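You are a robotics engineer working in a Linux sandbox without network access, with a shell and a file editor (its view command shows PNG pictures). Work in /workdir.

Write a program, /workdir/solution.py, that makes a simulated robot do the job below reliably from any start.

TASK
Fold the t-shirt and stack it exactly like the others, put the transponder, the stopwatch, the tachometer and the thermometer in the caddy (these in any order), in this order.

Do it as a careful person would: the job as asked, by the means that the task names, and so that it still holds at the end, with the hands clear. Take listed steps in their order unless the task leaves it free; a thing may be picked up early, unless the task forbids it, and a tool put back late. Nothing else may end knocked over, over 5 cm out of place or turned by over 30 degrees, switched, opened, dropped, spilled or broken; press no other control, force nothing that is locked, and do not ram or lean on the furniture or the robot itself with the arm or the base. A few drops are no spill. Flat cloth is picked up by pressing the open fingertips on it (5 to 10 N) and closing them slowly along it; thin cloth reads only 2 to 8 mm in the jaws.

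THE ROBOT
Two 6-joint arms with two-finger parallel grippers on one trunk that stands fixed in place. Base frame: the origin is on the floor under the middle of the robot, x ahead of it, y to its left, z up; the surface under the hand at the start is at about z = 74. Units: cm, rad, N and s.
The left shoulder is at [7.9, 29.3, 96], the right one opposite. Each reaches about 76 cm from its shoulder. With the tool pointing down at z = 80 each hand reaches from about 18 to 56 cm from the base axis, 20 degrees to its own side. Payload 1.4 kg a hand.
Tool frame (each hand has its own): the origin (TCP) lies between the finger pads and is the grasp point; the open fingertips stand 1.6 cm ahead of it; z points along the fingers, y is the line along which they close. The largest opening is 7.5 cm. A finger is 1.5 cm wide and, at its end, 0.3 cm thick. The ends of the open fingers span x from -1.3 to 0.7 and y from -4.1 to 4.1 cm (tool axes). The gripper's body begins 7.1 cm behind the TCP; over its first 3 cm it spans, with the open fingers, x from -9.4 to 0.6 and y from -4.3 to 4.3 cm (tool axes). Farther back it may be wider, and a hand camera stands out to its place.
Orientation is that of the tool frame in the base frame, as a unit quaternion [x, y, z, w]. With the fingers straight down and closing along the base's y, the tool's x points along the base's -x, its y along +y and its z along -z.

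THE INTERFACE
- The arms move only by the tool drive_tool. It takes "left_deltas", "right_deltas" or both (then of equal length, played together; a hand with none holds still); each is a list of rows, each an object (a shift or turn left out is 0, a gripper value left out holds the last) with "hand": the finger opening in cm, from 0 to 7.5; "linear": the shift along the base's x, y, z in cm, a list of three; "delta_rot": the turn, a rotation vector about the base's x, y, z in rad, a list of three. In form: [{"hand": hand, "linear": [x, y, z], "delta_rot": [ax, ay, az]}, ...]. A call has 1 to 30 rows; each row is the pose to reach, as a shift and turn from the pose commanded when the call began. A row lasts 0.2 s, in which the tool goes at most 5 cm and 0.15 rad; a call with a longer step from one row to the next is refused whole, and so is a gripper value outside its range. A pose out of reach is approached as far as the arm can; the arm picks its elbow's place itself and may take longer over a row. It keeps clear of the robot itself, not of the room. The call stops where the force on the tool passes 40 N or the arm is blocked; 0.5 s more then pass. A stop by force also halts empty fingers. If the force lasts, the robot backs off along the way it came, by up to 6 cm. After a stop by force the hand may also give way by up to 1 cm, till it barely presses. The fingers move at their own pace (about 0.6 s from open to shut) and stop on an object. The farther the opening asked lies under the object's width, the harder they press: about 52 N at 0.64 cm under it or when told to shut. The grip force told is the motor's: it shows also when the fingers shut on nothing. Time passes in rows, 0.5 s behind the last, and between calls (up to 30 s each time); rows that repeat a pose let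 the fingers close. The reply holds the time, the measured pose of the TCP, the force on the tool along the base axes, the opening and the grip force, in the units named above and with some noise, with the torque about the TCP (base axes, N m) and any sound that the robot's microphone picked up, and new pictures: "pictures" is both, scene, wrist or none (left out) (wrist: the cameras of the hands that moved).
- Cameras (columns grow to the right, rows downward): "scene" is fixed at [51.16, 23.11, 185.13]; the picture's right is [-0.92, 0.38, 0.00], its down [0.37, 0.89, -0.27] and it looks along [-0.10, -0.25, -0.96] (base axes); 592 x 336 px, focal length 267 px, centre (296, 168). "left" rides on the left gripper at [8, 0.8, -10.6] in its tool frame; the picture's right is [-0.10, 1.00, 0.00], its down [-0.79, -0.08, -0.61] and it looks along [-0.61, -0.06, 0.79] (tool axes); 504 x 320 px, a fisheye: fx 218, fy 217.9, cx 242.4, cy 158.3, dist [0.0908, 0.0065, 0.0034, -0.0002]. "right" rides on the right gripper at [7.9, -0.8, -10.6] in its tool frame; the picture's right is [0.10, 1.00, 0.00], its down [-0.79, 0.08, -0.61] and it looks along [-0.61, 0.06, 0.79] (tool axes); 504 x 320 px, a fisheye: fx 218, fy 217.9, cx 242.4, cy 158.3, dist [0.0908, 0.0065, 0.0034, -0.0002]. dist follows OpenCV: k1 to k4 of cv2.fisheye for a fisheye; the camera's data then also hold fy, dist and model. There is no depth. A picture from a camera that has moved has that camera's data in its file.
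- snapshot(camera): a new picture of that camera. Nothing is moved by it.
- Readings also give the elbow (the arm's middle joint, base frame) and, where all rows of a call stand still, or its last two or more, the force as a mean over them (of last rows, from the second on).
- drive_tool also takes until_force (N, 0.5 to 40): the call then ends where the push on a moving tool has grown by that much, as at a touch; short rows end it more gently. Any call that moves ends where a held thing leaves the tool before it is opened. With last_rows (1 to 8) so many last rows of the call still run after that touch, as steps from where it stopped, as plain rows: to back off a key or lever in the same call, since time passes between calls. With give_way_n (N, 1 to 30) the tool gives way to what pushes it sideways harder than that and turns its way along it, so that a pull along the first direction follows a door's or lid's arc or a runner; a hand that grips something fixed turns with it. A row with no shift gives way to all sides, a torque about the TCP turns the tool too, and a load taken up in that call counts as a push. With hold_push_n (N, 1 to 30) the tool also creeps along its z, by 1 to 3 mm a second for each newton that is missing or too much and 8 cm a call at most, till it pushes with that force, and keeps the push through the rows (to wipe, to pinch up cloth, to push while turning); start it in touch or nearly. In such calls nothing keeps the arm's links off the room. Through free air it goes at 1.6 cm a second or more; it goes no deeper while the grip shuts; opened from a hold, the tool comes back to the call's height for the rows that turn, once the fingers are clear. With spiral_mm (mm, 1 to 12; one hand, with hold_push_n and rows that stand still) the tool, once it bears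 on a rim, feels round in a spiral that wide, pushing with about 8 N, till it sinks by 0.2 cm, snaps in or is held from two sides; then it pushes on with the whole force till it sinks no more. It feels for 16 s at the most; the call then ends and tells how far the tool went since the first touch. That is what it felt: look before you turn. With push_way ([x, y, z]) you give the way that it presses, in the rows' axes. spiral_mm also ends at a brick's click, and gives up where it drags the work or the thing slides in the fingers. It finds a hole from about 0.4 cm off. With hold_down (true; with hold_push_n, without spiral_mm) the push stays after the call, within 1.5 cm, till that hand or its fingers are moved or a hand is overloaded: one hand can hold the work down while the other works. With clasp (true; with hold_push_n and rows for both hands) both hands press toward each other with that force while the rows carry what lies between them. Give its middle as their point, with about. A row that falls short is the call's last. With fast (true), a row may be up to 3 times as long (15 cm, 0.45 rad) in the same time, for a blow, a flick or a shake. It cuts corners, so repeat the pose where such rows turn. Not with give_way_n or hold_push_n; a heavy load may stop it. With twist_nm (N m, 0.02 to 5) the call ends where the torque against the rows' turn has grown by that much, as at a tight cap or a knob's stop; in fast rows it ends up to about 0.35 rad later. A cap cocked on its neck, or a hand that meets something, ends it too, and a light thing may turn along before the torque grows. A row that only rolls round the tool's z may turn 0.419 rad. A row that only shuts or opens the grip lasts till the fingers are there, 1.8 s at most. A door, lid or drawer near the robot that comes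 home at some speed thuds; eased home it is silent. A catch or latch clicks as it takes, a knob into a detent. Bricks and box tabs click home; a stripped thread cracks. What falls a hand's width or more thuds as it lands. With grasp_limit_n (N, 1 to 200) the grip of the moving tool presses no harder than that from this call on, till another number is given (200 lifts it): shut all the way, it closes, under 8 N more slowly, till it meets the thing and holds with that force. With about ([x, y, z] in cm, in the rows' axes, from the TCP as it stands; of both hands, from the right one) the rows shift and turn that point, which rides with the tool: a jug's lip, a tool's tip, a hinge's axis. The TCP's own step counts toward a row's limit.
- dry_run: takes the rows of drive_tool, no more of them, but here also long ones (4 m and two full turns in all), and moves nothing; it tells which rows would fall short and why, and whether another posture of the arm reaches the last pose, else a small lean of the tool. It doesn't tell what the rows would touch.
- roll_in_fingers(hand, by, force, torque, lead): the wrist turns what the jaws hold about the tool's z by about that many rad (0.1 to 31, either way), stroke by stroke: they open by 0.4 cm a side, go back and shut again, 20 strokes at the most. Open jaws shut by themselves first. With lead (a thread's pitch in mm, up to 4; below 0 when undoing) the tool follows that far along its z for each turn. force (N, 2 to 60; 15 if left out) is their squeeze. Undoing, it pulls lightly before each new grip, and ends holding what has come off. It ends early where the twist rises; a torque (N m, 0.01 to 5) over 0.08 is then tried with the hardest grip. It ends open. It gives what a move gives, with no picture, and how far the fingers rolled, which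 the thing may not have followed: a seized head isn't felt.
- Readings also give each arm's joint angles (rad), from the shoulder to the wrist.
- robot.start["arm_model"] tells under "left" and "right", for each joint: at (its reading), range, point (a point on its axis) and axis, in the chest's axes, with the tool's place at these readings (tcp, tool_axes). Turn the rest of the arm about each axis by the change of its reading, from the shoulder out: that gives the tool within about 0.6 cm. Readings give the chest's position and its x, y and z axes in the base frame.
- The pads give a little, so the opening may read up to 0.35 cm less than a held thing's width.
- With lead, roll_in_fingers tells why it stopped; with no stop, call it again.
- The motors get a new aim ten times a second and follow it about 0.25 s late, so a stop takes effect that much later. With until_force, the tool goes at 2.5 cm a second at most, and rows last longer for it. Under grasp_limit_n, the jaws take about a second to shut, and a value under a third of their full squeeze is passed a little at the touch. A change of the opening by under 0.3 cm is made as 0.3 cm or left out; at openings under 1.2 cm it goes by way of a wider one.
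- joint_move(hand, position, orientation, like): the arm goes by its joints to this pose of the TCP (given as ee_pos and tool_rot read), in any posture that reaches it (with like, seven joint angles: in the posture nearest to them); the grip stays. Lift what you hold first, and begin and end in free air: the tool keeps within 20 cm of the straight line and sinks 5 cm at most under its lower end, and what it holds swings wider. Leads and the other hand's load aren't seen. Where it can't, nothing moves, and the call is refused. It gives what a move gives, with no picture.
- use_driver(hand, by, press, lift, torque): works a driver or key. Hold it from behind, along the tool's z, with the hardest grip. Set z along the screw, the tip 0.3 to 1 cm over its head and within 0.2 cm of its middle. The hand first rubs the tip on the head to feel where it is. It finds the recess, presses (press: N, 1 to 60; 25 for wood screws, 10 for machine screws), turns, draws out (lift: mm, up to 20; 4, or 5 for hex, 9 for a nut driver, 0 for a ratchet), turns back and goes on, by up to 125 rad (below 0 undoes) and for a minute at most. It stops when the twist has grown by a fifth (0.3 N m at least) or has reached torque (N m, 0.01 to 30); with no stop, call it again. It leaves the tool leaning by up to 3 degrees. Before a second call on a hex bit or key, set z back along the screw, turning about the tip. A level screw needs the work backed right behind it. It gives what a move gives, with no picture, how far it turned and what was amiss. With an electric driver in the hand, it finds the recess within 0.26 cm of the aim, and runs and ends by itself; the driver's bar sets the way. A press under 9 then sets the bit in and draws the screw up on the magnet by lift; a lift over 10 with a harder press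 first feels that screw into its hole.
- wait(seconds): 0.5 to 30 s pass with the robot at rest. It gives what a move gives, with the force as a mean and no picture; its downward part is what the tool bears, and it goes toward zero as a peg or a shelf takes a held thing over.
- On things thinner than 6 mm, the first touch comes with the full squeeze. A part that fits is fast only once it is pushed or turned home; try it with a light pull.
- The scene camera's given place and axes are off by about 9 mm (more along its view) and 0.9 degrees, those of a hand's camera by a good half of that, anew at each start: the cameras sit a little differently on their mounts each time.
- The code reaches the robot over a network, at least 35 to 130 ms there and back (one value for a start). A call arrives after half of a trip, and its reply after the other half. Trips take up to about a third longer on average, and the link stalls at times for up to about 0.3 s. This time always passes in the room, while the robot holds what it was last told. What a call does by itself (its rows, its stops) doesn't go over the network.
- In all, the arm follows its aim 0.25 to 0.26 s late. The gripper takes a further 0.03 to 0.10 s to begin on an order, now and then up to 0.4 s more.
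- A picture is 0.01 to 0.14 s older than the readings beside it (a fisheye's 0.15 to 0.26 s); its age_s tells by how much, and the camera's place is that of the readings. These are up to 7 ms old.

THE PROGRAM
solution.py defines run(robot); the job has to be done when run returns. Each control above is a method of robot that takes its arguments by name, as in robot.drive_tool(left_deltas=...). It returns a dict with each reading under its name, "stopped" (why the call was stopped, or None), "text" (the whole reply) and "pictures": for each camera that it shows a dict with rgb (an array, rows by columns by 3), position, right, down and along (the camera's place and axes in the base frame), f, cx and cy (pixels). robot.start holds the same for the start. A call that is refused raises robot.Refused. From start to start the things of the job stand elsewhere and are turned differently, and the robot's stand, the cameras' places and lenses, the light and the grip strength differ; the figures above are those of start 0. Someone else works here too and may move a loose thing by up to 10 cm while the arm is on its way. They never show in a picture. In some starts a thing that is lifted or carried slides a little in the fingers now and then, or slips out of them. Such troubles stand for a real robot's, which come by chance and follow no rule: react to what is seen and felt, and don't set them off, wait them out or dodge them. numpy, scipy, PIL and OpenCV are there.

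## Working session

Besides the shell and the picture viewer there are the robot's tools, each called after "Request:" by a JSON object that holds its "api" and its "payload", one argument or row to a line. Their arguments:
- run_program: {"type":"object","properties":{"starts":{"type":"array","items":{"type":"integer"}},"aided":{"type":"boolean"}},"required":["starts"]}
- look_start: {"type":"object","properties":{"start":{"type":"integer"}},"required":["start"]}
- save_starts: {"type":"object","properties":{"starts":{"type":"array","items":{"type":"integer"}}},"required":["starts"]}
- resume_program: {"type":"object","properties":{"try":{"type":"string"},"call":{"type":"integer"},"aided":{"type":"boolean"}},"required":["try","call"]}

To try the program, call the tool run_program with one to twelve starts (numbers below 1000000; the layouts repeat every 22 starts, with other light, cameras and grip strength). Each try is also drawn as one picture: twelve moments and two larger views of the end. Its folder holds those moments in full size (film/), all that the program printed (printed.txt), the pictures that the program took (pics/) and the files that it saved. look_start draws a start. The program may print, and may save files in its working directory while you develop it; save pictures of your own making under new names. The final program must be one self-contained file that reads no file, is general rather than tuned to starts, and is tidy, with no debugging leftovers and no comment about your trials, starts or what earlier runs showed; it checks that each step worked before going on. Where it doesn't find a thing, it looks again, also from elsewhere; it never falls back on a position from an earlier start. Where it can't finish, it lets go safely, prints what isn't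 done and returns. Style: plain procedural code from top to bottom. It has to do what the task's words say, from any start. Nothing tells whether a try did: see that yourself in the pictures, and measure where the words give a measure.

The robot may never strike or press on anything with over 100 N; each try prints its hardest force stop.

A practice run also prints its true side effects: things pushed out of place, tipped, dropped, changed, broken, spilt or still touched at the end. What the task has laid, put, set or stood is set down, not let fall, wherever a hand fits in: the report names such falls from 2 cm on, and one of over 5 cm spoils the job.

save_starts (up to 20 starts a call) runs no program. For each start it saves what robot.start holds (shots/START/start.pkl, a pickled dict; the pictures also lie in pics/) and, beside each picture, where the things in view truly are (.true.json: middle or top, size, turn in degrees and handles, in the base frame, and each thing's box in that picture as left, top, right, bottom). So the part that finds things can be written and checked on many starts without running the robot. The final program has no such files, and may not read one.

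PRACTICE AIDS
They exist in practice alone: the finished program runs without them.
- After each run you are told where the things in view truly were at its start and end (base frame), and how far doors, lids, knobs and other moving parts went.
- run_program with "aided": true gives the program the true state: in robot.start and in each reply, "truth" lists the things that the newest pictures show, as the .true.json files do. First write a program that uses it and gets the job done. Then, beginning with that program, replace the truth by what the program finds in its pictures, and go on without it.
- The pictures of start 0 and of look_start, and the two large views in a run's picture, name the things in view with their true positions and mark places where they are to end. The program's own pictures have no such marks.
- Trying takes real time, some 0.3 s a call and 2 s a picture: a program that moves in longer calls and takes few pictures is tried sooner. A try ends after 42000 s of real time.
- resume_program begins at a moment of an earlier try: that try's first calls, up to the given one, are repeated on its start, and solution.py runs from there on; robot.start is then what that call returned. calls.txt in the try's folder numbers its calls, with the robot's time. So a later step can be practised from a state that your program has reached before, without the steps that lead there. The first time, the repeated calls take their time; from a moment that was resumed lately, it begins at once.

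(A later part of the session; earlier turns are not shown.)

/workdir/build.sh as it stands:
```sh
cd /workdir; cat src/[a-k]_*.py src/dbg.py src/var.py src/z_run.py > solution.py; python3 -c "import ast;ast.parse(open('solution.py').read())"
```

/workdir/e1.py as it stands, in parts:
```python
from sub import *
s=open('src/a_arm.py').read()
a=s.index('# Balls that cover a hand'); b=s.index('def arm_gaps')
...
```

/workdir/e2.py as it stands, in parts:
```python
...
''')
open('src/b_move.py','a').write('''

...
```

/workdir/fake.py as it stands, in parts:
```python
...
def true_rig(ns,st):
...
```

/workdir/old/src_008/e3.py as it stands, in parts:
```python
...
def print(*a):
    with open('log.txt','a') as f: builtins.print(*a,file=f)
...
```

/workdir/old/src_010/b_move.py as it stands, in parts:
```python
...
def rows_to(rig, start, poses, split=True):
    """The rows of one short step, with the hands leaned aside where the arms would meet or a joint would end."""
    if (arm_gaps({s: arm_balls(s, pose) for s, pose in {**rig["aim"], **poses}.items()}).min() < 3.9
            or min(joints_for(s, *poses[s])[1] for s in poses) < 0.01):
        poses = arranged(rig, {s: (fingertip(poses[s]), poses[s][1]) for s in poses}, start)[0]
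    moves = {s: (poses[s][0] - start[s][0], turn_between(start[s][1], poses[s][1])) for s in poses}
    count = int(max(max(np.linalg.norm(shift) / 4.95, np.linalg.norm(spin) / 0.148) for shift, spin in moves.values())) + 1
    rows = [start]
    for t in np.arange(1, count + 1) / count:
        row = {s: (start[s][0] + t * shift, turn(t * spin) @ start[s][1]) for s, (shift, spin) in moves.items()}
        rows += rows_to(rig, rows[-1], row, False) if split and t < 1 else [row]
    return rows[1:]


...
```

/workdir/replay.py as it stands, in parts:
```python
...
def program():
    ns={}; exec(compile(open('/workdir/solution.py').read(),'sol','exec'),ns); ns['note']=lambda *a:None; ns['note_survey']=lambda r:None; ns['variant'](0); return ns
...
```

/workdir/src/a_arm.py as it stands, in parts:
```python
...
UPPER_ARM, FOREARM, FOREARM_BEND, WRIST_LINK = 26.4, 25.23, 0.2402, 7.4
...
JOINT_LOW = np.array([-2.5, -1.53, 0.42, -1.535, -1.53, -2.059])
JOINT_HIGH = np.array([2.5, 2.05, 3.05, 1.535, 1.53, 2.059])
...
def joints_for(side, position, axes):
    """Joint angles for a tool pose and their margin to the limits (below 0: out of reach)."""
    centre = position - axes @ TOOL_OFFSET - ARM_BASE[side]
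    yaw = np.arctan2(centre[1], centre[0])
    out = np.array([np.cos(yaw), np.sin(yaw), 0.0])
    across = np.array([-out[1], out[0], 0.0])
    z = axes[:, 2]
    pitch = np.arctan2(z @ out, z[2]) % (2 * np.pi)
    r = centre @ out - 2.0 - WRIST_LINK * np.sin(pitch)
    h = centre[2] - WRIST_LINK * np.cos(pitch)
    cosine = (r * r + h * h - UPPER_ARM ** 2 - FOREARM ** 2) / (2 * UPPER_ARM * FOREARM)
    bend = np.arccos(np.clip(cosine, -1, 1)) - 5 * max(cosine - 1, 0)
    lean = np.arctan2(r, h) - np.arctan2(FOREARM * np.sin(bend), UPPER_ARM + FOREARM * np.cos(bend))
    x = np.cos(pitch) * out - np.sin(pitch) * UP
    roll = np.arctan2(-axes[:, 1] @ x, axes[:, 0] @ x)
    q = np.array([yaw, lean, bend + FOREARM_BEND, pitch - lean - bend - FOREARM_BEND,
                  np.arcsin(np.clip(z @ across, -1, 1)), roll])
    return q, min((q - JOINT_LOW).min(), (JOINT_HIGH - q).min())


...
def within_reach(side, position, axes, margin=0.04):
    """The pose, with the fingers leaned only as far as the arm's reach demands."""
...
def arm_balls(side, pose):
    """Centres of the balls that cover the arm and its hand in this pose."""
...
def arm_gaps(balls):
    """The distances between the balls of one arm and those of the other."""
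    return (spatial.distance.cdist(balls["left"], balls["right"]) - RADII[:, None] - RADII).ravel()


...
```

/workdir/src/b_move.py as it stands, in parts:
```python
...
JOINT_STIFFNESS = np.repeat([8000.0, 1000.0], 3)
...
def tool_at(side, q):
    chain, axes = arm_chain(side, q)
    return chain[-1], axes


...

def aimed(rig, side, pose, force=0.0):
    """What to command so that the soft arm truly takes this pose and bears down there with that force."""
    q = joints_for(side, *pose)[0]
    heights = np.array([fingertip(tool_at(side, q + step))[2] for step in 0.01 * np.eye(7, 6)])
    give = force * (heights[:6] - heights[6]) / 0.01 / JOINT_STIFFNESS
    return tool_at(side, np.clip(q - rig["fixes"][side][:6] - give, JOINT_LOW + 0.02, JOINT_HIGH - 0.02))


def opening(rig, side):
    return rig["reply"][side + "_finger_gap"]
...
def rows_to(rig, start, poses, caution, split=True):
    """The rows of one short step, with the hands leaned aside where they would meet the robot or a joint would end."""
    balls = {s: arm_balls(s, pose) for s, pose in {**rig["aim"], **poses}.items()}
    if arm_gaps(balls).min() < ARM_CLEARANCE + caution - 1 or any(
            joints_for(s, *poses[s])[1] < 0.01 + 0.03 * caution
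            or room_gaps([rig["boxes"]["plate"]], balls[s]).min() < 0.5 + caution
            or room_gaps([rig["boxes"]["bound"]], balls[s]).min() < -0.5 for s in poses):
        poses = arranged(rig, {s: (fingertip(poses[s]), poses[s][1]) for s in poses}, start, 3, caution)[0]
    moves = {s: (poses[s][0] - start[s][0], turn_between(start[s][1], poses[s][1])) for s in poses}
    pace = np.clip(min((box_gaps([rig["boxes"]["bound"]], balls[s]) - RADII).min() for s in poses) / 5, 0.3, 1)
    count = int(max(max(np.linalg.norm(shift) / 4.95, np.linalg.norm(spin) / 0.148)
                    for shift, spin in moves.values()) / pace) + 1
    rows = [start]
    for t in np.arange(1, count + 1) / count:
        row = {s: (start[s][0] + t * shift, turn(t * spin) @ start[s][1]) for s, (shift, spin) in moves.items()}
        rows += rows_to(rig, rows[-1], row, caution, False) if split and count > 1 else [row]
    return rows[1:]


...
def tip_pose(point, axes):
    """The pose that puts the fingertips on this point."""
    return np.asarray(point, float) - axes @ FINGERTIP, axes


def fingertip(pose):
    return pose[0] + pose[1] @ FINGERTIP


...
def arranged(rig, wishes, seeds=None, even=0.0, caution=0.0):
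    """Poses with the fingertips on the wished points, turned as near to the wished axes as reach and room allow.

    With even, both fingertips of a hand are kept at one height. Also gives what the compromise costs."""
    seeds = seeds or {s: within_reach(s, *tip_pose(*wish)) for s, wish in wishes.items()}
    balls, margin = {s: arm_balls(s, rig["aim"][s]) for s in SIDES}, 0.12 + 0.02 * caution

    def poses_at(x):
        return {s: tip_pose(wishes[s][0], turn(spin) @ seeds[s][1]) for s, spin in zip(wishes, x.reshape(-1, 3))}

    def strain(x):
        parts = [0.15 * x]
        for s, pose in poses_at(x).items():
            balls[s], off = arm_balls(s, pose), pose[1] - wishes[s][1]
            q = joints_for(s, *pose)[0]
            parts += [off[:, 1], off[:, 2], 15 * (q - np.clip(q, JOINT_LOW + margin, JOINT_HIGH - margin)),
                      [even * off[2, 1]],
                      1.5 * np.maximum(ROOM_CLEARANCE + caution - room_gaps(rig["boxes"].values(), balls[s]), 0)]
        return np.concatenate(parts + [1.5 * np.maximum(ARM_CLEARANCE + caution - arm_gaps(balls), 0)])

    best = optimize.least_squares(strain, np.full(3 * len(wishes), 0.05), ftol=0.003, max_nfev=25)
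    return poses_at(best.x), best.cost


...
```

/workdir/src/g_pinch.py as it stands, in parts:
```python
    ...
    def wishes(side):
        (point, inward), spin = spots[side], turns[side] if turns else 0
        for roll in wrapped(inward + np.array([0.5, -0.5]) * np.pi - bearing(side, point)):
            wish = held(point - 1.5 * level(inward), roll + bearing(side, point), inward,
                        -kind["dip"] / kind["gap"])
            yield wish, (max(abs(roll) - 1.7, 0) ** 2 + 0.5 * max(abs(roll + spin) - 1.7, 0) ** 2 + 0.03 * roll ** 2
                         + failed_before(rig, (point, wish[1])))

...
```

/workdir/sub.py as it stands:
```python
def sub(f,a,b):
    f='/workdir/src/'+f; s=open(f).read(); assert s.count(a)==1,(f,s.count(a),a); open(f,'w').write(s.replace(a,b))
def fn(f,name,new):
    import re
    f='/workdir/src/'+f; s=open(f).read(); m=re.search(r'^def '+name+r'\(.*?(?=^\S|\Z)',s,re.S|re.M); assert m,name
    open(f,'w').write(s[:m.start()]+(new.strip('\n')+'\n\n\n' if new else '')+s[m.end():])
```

```bash
cd /workdir && python - <<'E'
from sub import *
sub('b_move.py','if split and t < 1 else [row]','if split and count > 1 else [row]')
E
sh build.sh; cat > t10.py <<'E'
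import os
exec(open('/workdir/t6.py').read())
for who,tr in f.rows:
    if os.environ['W'] in who:
        print(who)
        for a,b in list(zip(tr['left'],tr['right']))[::2]: print('  ',fingertip(a),a[1][:,2].round(2).tolist(),joints_for('left',*a)[0].round(1).tolist(),fingertip(b),b[1][:,2].round(2).tolist(),joints_for('right',*b)[0].round(1).tolist(),round(arm_gaps(dict(left=arm_balls('left',a),right=arm_balls('right',b))).min(),1))
E
W=relay/glide timeout 100 python t10.py -v 16 | cut -c1-200 | grep -v "^FOLD\|^HALF\|LANDED"; timeout 200 python t6.py 8 9 10 11 12 13 14
```

```text
VARIANT 16 end -1 slack 2.5
-- 16 middle 6.9
PLACES [([44.5, -17.25, 0.0], 10.1), ([38.05, 29.17, 3.32], 7.4)]
LOOK None
MATCH [55.6, 4.09, 1.88] agree 0.13 area 379.375 white 0.0 False
FLAT missing [794.5, 1119.9375] outside 0.0 awkward 445.7
PINCH {'left': (array([51.5,  5.3]), 2.96, [-0.07, -0.32, -0.95], -1.62)}
LENGTH 48 None
PINCH {'right': (array([47. , -3.8]), 1.57, [-0.0, 0.07, -1.0], -0.0)}
LOOK None
MATCH [26.23, 25.01, 3.86] agree 0.98 area 1696.625 white 66.625 True
CLEAN 1 [0.8, 0.88] 0
CLEAN 1 [0.8, 0.88] 0
CLEAN -1 [0.94, 0.99] 0
CLEAN -1 [0.94, 0.99] 0
SIDE option 0.72 twist -0.94 travel 3.32 plan 12.81
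SIDE option 1.49 twist 2.02 travel 0.0 plan 8.16
SIDE option 1.16 twist 0.05 travel 6.46 plan 0.62
PINCH {'left': (array([20.8, 16.5]), -0.87, [-0.37, -0.35, -0.86], 0.83), 'right': (array([ 32. , -15.6]), 0.31, [0.05, 0.02, -1.0], -4.41)}
   REACH -0.09 right [ 31.3 -17.3  56.5] [0.64, 1.2, 2.1, -0.04, -0.07, -2.15] lay_by_side/relay/glide
   ROOM -16.3 bound right lay_by_side/relay/glide
   ROOM -12.3 bound right lay_by_side/relay/glide
LOOK None
MATCH [44.5, -17.22, -0.0] agree 0.99 area 1710.3125 white 0.0 False
FLAT missing [0.0, 0.0] outside 0.0 awkward 10.1
PINCH {'right': (array([ 58.1, -14.8]), 3.14, [0.01, 0.19, -0.98], -1.76), 'left': (array([65.7, 18.8]), 3.74, [0.39, -0.47, -0.79], -0.82)}
LOOK None
PINCH {'right': (array([ 30.9, -14.8]), -0.0, [0.06, -0.0, -1.0], 1.57), 'left': (array([23.3, 18.8]), -0.6, [-0.04, 0.28, -0.96], -1.34)}
LOOK None
PINCH {'left': (array([ 37.7, -14.3]), 0.39, [0.24, -0.25, -0.94], -1.19), 'right': (array([ 51.3, -14.3]), 2.36, [0.07, 0.26, -0.96], 0.78)}
LOOK None
STACK length 23.9 width [-10.4  10.4] cost 0.59
PINCH {'left': (array([50.8,  9.2]), 2.36, [-0.16, -0.06, -0.99], -2.25), 'right': (array([38.2,  9.2]), 0.79, [0.15, 0.19, -0.97], -1.16)}
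   sim 138.2 cpu 11.1
lay_by_side/relay/glide
   [20.8 16.5 74.3] [-0.37, -0.35, -0.86] [-0.2, 0.6, 2.4, 0.5, -0.4, -0.9] [ 32.  -15.6  74.3] [0.05, 0.02, -1.0] [0.7, 0.5, 2.2, 0.4, -0.0, -1.2] 22.2
   [21.2 16.6 77.4] [-0.23, -0.15, -0.96] [-0.3, 0.3, 2.4, 0.6, -0.2, -1.1] [ 31.4 -15.6  77.9] [0.03, 0.01, -1.0] [0.7, 0.4, 2.2, 0.6, -0.0, -1.2] 19.9
   [21.6 16.5 80.6] [-0.01, -0.01, -1.0] [-0.5, -0.0, 2.5, 0.6, -0.0, -1.3] [ 30.9 -15.5  81.5] [0.0, 0.0, -1.0] [0.7, 0.3, 2.1, 0.7, -0.0, -1.2] 17.7
   [21.8 17.1 88. ] [-0.0, -0.0, -1.0] [-0.5, -0.2, 2.3, 1.0, -0.0, -1.4] [ 29.1 -14.7  90. ] [0.0, 0.0, -1.0] [0.7, 0.1, 2.0, 1.1, -0.0, -1.1] 16.4
   [22.  17.6 95.4] [-0.0, -0.0, -1.0] [-0.4, -0.3, 2.1, 1.3, -0.0, -1.5] [ 27.3 -14.   98.4] [0.0, 0.0, -1.0] [0.8, 0.1, 1.7, 1.4, -0.0, -1.0] 14.5
   [ 22.   18.1 100.7] [0.17, -0.11, -0.98] [-0.4, -0.5, 2.1, 1.4, -0.0, -1.6] [ 25.8 -13.3 104.5] [0.1, 0.22, -0.97] [0.8, -0.1, 1.6, 1.4, 0.1, -1.0] 17.1
   [ 21.9  18.6 106.2] [0.35, -0.19, -0.92] [-0.3, -0.7, 2.0, 1.4, -0.1, -1.7] [ 24.3 -12.6 110.7] [0.2, 0.43, -0.88] [0.8, -0.3, 1.5, 1.4, 0.2, -0.9] 19.9
   [ 21.9  19.1 111.6] [0.52, -0.25, -0.82] [-0.3, -0.8, 1.9, 1.4, -0.1, -1.9] [ 22.8 -12.  116.9] [0.27, 0.61, -0.74] [0.8, -0.4, 1.4, 1.4, 0.3, -0.8] 22.9
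   [ 21.2  20.  115.4] [0.65, -0.27, -0.71] [-0.2, -0.9, 1.8, 1.4, -0.1, -1.9] [ 21.3 -11.1 121.3] [0.3, 0.72, -0.63] [0.8, -0.4, 1.3, 1.4, 0.3, -0.8] 24.9
   [ 20.5  20.9 113.7] [0.64, -0.24, -0.73] [-0.2, -0.9, 1.9, 1.4, -0.1, -1.9] [ 21.1 -10.2 119.7] [0.27, 0.68, -0.68] [0.9, -0.4, 1.3, 1.4, 0.2, -0.7] 24.0
   [ 20.5  21.6 108.2] [0.54, -0.18, -0.82] [-0.1, -0.9, 2.0, 1.4, -0.1, -1.9] [ 22.3  -9.5 114.2] [0.21, 0.54, -0.81] [0.9, -0.3, 1.4, 1.4, 0.2, -0.7] 21.3
   [ 22.8  22.5 103.1] [0.4, -0.13, -0.91] [-0.1, -0.8, 2.2, 1.4, -0.1, -1.8] [ 26.2  -8.6 108.7] [0.17, 0.41, -0.89] [0.8, -0.1, 1.5, 1.4, 0.1, -0.8] 18.8
   [27.4 23.6 98.4] [0.21, -0.08, -0.97] [-0.0, -0.5, 2.1, 1.2, -0.1, -1.8] [ 32.8  -7.4 103.2] [0.13, 0.32, -0.94] [0.7, 0.1, 1.4, 1.3, 0.2, -1.0] 16.8
   [32.  24.6 93.8] [0.01, -0.05, -1.0] [0.0, -0.1, 2.0, 1.2, -0.1, -1.7] [39.3 -6.2 97.7] [0.07, 0.24, -0.97] [0.7, 0.4, 1.3, 1.3, 0.2, -1.1] 15.3
   [36.6 25.6 89.3] [-0.19, -0.04, -0.98] [0.0, 0.3, 1.8, 1.3, -0.0, -1.7] [45.8 -5.  92.2] [-0.0, 0.18, -0.98] [0.6, 0.8, 0.8, 1.4, 0.1, -1.2] 14.2
   [38.4 26.  87.6] [-0.2, -0.03, -0.98] [0.0, 0.4, 1.7, 1.2, -0.0, -1.7] [42.9 -7.4 85.6] [-0.13, 0.1, -0.99] [0.6, 0.8, 1.1, 1.3, 0.2, -1.1] 16.2
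lay_by_side/relay/glide
   [38.4 26.  87.6] [-0.2, -0.03, -0.98] [0.0, 0.4, 1.7, 1.2, -0.0, -1.7] [42.9 -7.4 85.6] [-0.13, 0.1, -0.99] [0.6, 0.8, 1.1, 1.3, 0.2, -1.1] 16.2
   [40.3 26.3 86. ] [-0.2, -0.03, -0.98] [0.0, 0.5, 1.6, 1.2, -0.0, -1.7] [39.9 -9.8 79. ] [-0.26, 0.02, -0.96] [0.6, 0.9, 1.2, 1.2, 0.2, -1.1] 16.7
   [42.1 26.6 84.4] [-0.21, -0.02, -0.98] [0.0, 0.6, 1.6, 1.2, -0.0, -1.7] [ 37.  -12.1  72.5] [-0.39, -0.05, -0.92] [0.6, 1.1, 1.3, 1.2, 0.2, -1.1] 18.1
   [42.7 26.7 83.8] [-0.21, -0.02, -0.98] [0.0, 0.6, 1.5, 1.2, -0.0, -1.7] [ 36.  -12.9  70.3] [-0.24, 0.08, -0.97] [0.5, 0.9, 1.7, 0.8, 0.2, -1.2] 22.1
   [43.3 26.8 83.4] [-0.24, 0.0, -0.97] [0.0, 0.7, 1.5, 1.2, 0.0, -1.8] [ 35.2 -13.6  68.4] [-0.1, 0.12, -0.99] [0.6, 0.8, 2.0, 0.4, 0.2, -1.2] 23.9
   [43.9 27.  82.7] [-0.3, 0.05, -0.95] [0.0, 0.8, 1.3, 1.3, 0.1, -1.9] [ 34.1 -14.5  66. ] [-0.01, 0.05, -1.0] [0.6, 0.8, 2.1, 0.2, 0.1, -1.2] 24.9
   [45.  27.2 81.8] [-0.35, 0.09, -0.93] [-0.0, 0.9, 1.2, 1.4, 0.1, -2.0] [ 32.4 -15.8  62.2] [-0.0, -0.05, -1.0] [0.7, 0.9, 2.1, 0.1, -0.0, -1.3] 27.4
   [45.2 27.2 81.7] [-0.34, 0.08, -0.94] [-0.0, 0.9, 1.2, 1.4, 0.1, -2.0] [ 32.2 -16.   61.7] [-0.02, -0.06, -1.0] [0.7, 1.0, 2.1, 0.1, -0.0, -1.5] 28.3
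   [45.2 27.2 81.6] [-0.32, 0.08, -0.94] [0.0, 0.8, 1.2, 1.4, 0.1, -1.9] [ 32.1 -16.1  61.5] [-0.06, -0.08, -0.99] [0.7, 1.0, 2.1, 0.2, -0.0, -1.7] 28.8
   [45.2 27.2 81.6] [-0.31, 0.07, -0.95] [0.0, 0.8, 1.3, 1.4, 0.1, -1.9] [ 32.  -16.1  61.4] [-0.1, -0.11, -0.99] [0.7, 1.0, 2.1, 0.2, -0.0, -2.0] 29.4
   [45.4 27.2 81.5] [-0.34, 0.08, -0.94] [0.0, 0.9, 1.2, 1.4, 0.1, -1.9] [ 31.8 -16.3  60.9] [-0.1, -0.13, -0.99] [0.6, 1.0, 2.1, 0.2, -0.0, -2.1] 30.2
   [45.7 27.3 81.2] [-0.32, 0.16, -0.93] [-0.0, 0.9, 1.2, 1.4, 0.1, -1.9] [ 31.4 -16.7  59.9] [-0.09, -0.13, -0.99] [0.7, 1.0, 2.1, 0.1, -0.0, -2.1] 29.8
   [46.7 27.5 80.3] [-0.33, 0.18, -0.93] [-0.0, 1.0, 1.1, 1.4, 0.2, -2.0] [ 29.8 -18.   56.2] [-0.05, -0.15, -0.99] [0.7, 1.2, 2.2, -0.1, -0.1, -2.1] 31.9
   [47.9 27.7 79.4] [-0.33, 0.19, -0.93] [-0.0, 1.0, 1.0, 1.5, 0.2, -2.0] [ 29.9 -18.4  54. ] [-0.02, -0.16, -0.99] [0.7, 1.2, 2.2, -0.2, -0.1, -2.1] 31.4
   [48.3 27.8 79.1] [-0.31, 0.18, -0.93] [-0.0, 1.0, 1.0, 1.4, 0.2, -2.0] [ 33.  -16.9  55.9] [-0.05, -0.11, -0.99] [0.6, 1.2, 2.1, 0.0, -0.1, -2.1] 32.0
   [48.4 27.8 79. ] [-0.31, 0.14, -0.94] [-0.0, 1.0, 1.0, 1.4, 0.1, -1.9] [ 33.8 -16.5  56.3] [-0.11, -0.03, -0.99] [0.6, 1.1, 2.0, 0.1, 0.0, -2.0] 31.5
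lay_by_side/relay/glide
   [48.4 27.8 79. ] [-0.31, 0.14, -0.94] [-0.0, 1.0, 1.0, 1.4, 0.1, -1.9] [ 33.8 -16.5  56.3] [-0.11, -0.03, -0.99] [0.6, 1.1, 2.0, 0.1, 0.0, -2.0] 31.5
   [48.7 27.8 78.8] [-0.3, 0.15, -0.94] [-0.0, 1.0, 1.0, 1.4, 0.1, -1.9] [ 36.1 -15.3  57.8] [-0.09, 0.0, -1.0] [0.6, 1.1, 2.0, 0.1, 0.0, -2.0] 29.4
   [49.1 27.9 78.5] [-0.3, 0.15, -0.94] [-0.0, 1.0, 1.0, 1.4, 0.1, -1.9] [ 39.3 -13.8  59.8] [-0.1, 0.07, -0.99] [0.5, 1.1, 1.8, 0.3, 0.1, -1.9] 26.8
   [49.6 28.  78.2] [-0.29, 0.15, -0.95] [-0.0, 1.1, 1.0, 1.4, 0.1, -1.9] [ 42.5 -12.3  61.7] [-0.11, 0.08, -0.99] [0.5, 1.1, 1.7, 0.5, 0.1, -1.9] 24.0
   [50.  28.1 77.9] [-0.29, 0.14, -0.95] [-0.0, 1.1, 0.9, 1.4, 0.1, -1.9] [ 45.7 -10.7  63.7] [-0.15, 0.13, -0.98] [0.5, 1.1, 1.4, 0.7, 0.2, -1.9] 22.1
   [50.4 28.1 77.6] [-0.28, 0.09, -0.95] [0.0, 1.1, 0.9, 1.4, 0.1, -1.9] [48.8 -9.2 65.7] [-0.21, 0.18, -0.96] [0.4, 1.3, 1.1, 0.9, 0.3, -1.9] 21.5
   [50.7 28.2 77.5] [-0.28, 0.05, -0.96] [0.0, 1.1, 0.9, 1.4, 0.1, -1.9] [50.7 -8.2 67. ] [-0.22, 0.26, -0.94] [0.4, 1.3, 0.9, 1.1, 0.3, -1.9] 22.4
   [50.8 28.2 77.4] [-0.28, 0.01, -0.96] [0.0, 1.1, 0.9, 1.4, 0.0, -1.9] [51.4 -7.9 67.4] [-0.2, 0.31, -0.93] [0.4, 1.3, 0.8, 1.0, 0.4, -1.8] 23.3
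   [50.8 28.2 77.4] [-0.28, -0.0, -0.96] [0.1, 1.1, 0.9, 1.4, 0.0, -1.9] [51.7 -7.8 67.6] [-0.12, 0.36, -0.93] [0.4, 1.3, 1.0, 0.9, 0.4, -1.5] 23.8
   [51.  28.2 77.3] [-0.27, -0.04, -0.96] [0.1, 1.1, 0.9, 1.4, -0.0, -1.9] [52.8 -7.2 68.3] [-0.06, 0.36, -0.93] [0.4, 1.3, 0.9, 0.9, 0.4, -1.3] 23.4
   [51.3 28.3 77.1] [-0.25, -0.08, -0.96] [0.1, 1.1, 0.9, 1.4, -0.1, -1.9] [55.2 -6.1 69.9] [0.04, 0.36, -0.93] [0.4, 1.3, 0.8, 0.8, 0.3, -1.1] 22.3
   [51.7 28.4 76.8] [-0.26, -0.09, -0.96] [0.1, 1.1, 0.9, 1.4, -0.1, -1.9] [58.4 -4.6 71.9] [0.14, 0.42, -0.9] [0.4, 1.3, 0.8, 0.8, 0.3, -1.1] 20.9
   [52.1 28.5 76.5] [-0.26, -0.1, -0.96] [0.1, 1.2, 0.8, 1.4, -0.1, -1.9] [61.6 -3.  74.1] [0.23, 0.48, -0.85] [0.4, 1.3, 0.7, 0.7, 0.4, -1.1] 19.8
   [52.6 28.5 76.2] [-0.26, -0.11, -0.96] [0.1, 1.2, 0.8, 1.4, -0.1, -1.9] [64.7 -1.5 76.2] [0.31, 0.53, -0.79] [0.4, 1.4, 0.5, 0.7, 0.4, -1.1] 19.0
-- 8 middle -4.1
   REACH -0.01 right [ 66.3 -24.8 108.8] [0.34, 1.39, 0.68, -1.55, -1.31, 1.97] open_up/glide
   sim 158.4 cpu 9.5
-- 9 middle 5.5
   sim 124.8 cpu 8.6
-- 10 middle 14.0
   sim 128.6 cpu 9.6
-- 11 middle -2.8
   sim 122.6 cpu 9.8
-- 12 middle 2.5
   sim 133.0 cpu 8.9
-- 13 middle -3.1
   sim 124.2 cpu 6.5
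-- 14 middle -4.4
   sim 125.2 cpu 5.6
```

```bash
cd /workdir && python - <<'E'
from sub import *
sub('a_arm.py','bend = np.arccos(np.clip(cosine, -1, 1)) - 5 * max(cosine - 1, 0)','bend = np.arccos(np.clip(cosine, -1, 0.99))')
sub('a_arm.py','q = np.array([yaw, lean, bend + FOREARM_BEND, pitch','q = np.array([yaw, lean, bend + FOREARM_BEND - 7 * max(cosine - 0.99, 0), pitch')
fn('b_move.py','aimed','''def aimed(rig, side, pose, force=0.0):
    """What to command so that the soft arm truly takes this pose and bears down there with that force."""
    q, margin = joints_for(side, *pose)
    if margin < -0.05:
        return pose
    heights = np.array([fingertip(tool_at(side, q + step))[2] for step in 0.01 * np.eye(7, 6)])
    give = force * (heights[:6] - heights[6]) / 0.01 / JOINT_STIFFNESS
    return tool_at(side, np.clip(q - rig["fixes"][side][:6] - give, JOINT_LOW + 0.02, JOINT_HIGH - 0.02))
''')
sub('b_move.py','''    seeds = seeds or {s: within_reach(s, *tip_pose(*wish)) for s, wish in wishes.items()}''','''    seeds = {s: within_reach(s, *tip_pose(wishes[s][0], (seeds or wishes)[s][1])) for s in wishes}''')
E
sh build.sh; (timeout 500 python t6.py 0 1 2 3 4 5 6 7 8 9 10 > /tmp/a.txt 2>&1 & timeout 500 python t6.py 11 12 13 14 15 16 17 18 19 20 21 > /tmp/b.txt 2>&1; wait; cat /tmp/a.txt /tmp/b.txt | cut -c1-220 | tr '\n' ' ' | sed 's/-- /\n/g'); echo; python - <<'E'
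import sys; sys.path.insert(0,'/workdir')
from fake import *; from replay import program
ns=program()
print([(st,np.round(true_rig(ns,st)[1]['boxes']['pile'][:2]).tolist()) for st in range(22)])
E
```

```text
0 middle 3.1    sim 125.2 cpu 8.4 
1 middle -2.8    sim 129.6 cpu 8.4 
2 middle 0.7    sim 124.4 cpu 8.1 
3 middle 5.6    sim 122.6 cpu 8.1 
4 middle -4.4    sim 126.0 cpu 8.3 
5 middle 6.0    sim 127.2 cpu 9.0 
6 middle 0.9    sim 130.2 cpu 7.9 
7 middle 5.9    sim 123.2 cpu 7.3 
8 middle -4.1    sim 127.4 cpu 7.0 
9 middle 5.5    sim 124.0 cpu 9.4 
10 middle 14.0    sim 127.2 cpu 10.7 
11 middle -2.8    sim 124.4 cpu 7.9 
12 middle 2.5    sim 124.8 cpu 8.4 
13 middle -3.1    sim 135.8 cpu 7.6 
14 middle -4.4    sim 126.0 cpu 9.1 
15 middle 0.6    sim 126.8 cpu 8.4 
16 middle 6.9    sim 126.4 cpu 8.8 
17 middle -1.6    sim 123.8 cpu 8.3 
18 middle 8.3    sim 123.8 cpu 7.8 
19 middle 5.6    sim 128.0 cpu 10.3 
20 middle -4.3    sim 125.0 cpu 8.6 
21 middle -3.1    sim 123.8 cpu 9.8 
[(0, [30.0, -33.0]), (1, [29.0, -40.0]), (2, [30.0, -38.0]), (3, [30.0, -33.0]), (4, [30.0, -43.0]), (5, [38.0, -32.0]), (6, [32.0, -37.0]), (7, [30.0, -32.0]), (8, [29.0, -42.0]), (9, [31.0, -33.0]), (10, [31.0, -21.0]), (11, [30.0, -40.0]), (12, [30.0, -34.0]), (13, [30.0, -40.0]), (14, [30.0, -43.0]), (15, [30.0, -38.0]), (16, [29.0, -30.0]), (17, [35.0, -37.0]), (18, [30.0, -28.0]), (19, [30.0, -33.0]), (20, [29.0, -43.0]), (21, [31.0, -40.0])]
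```

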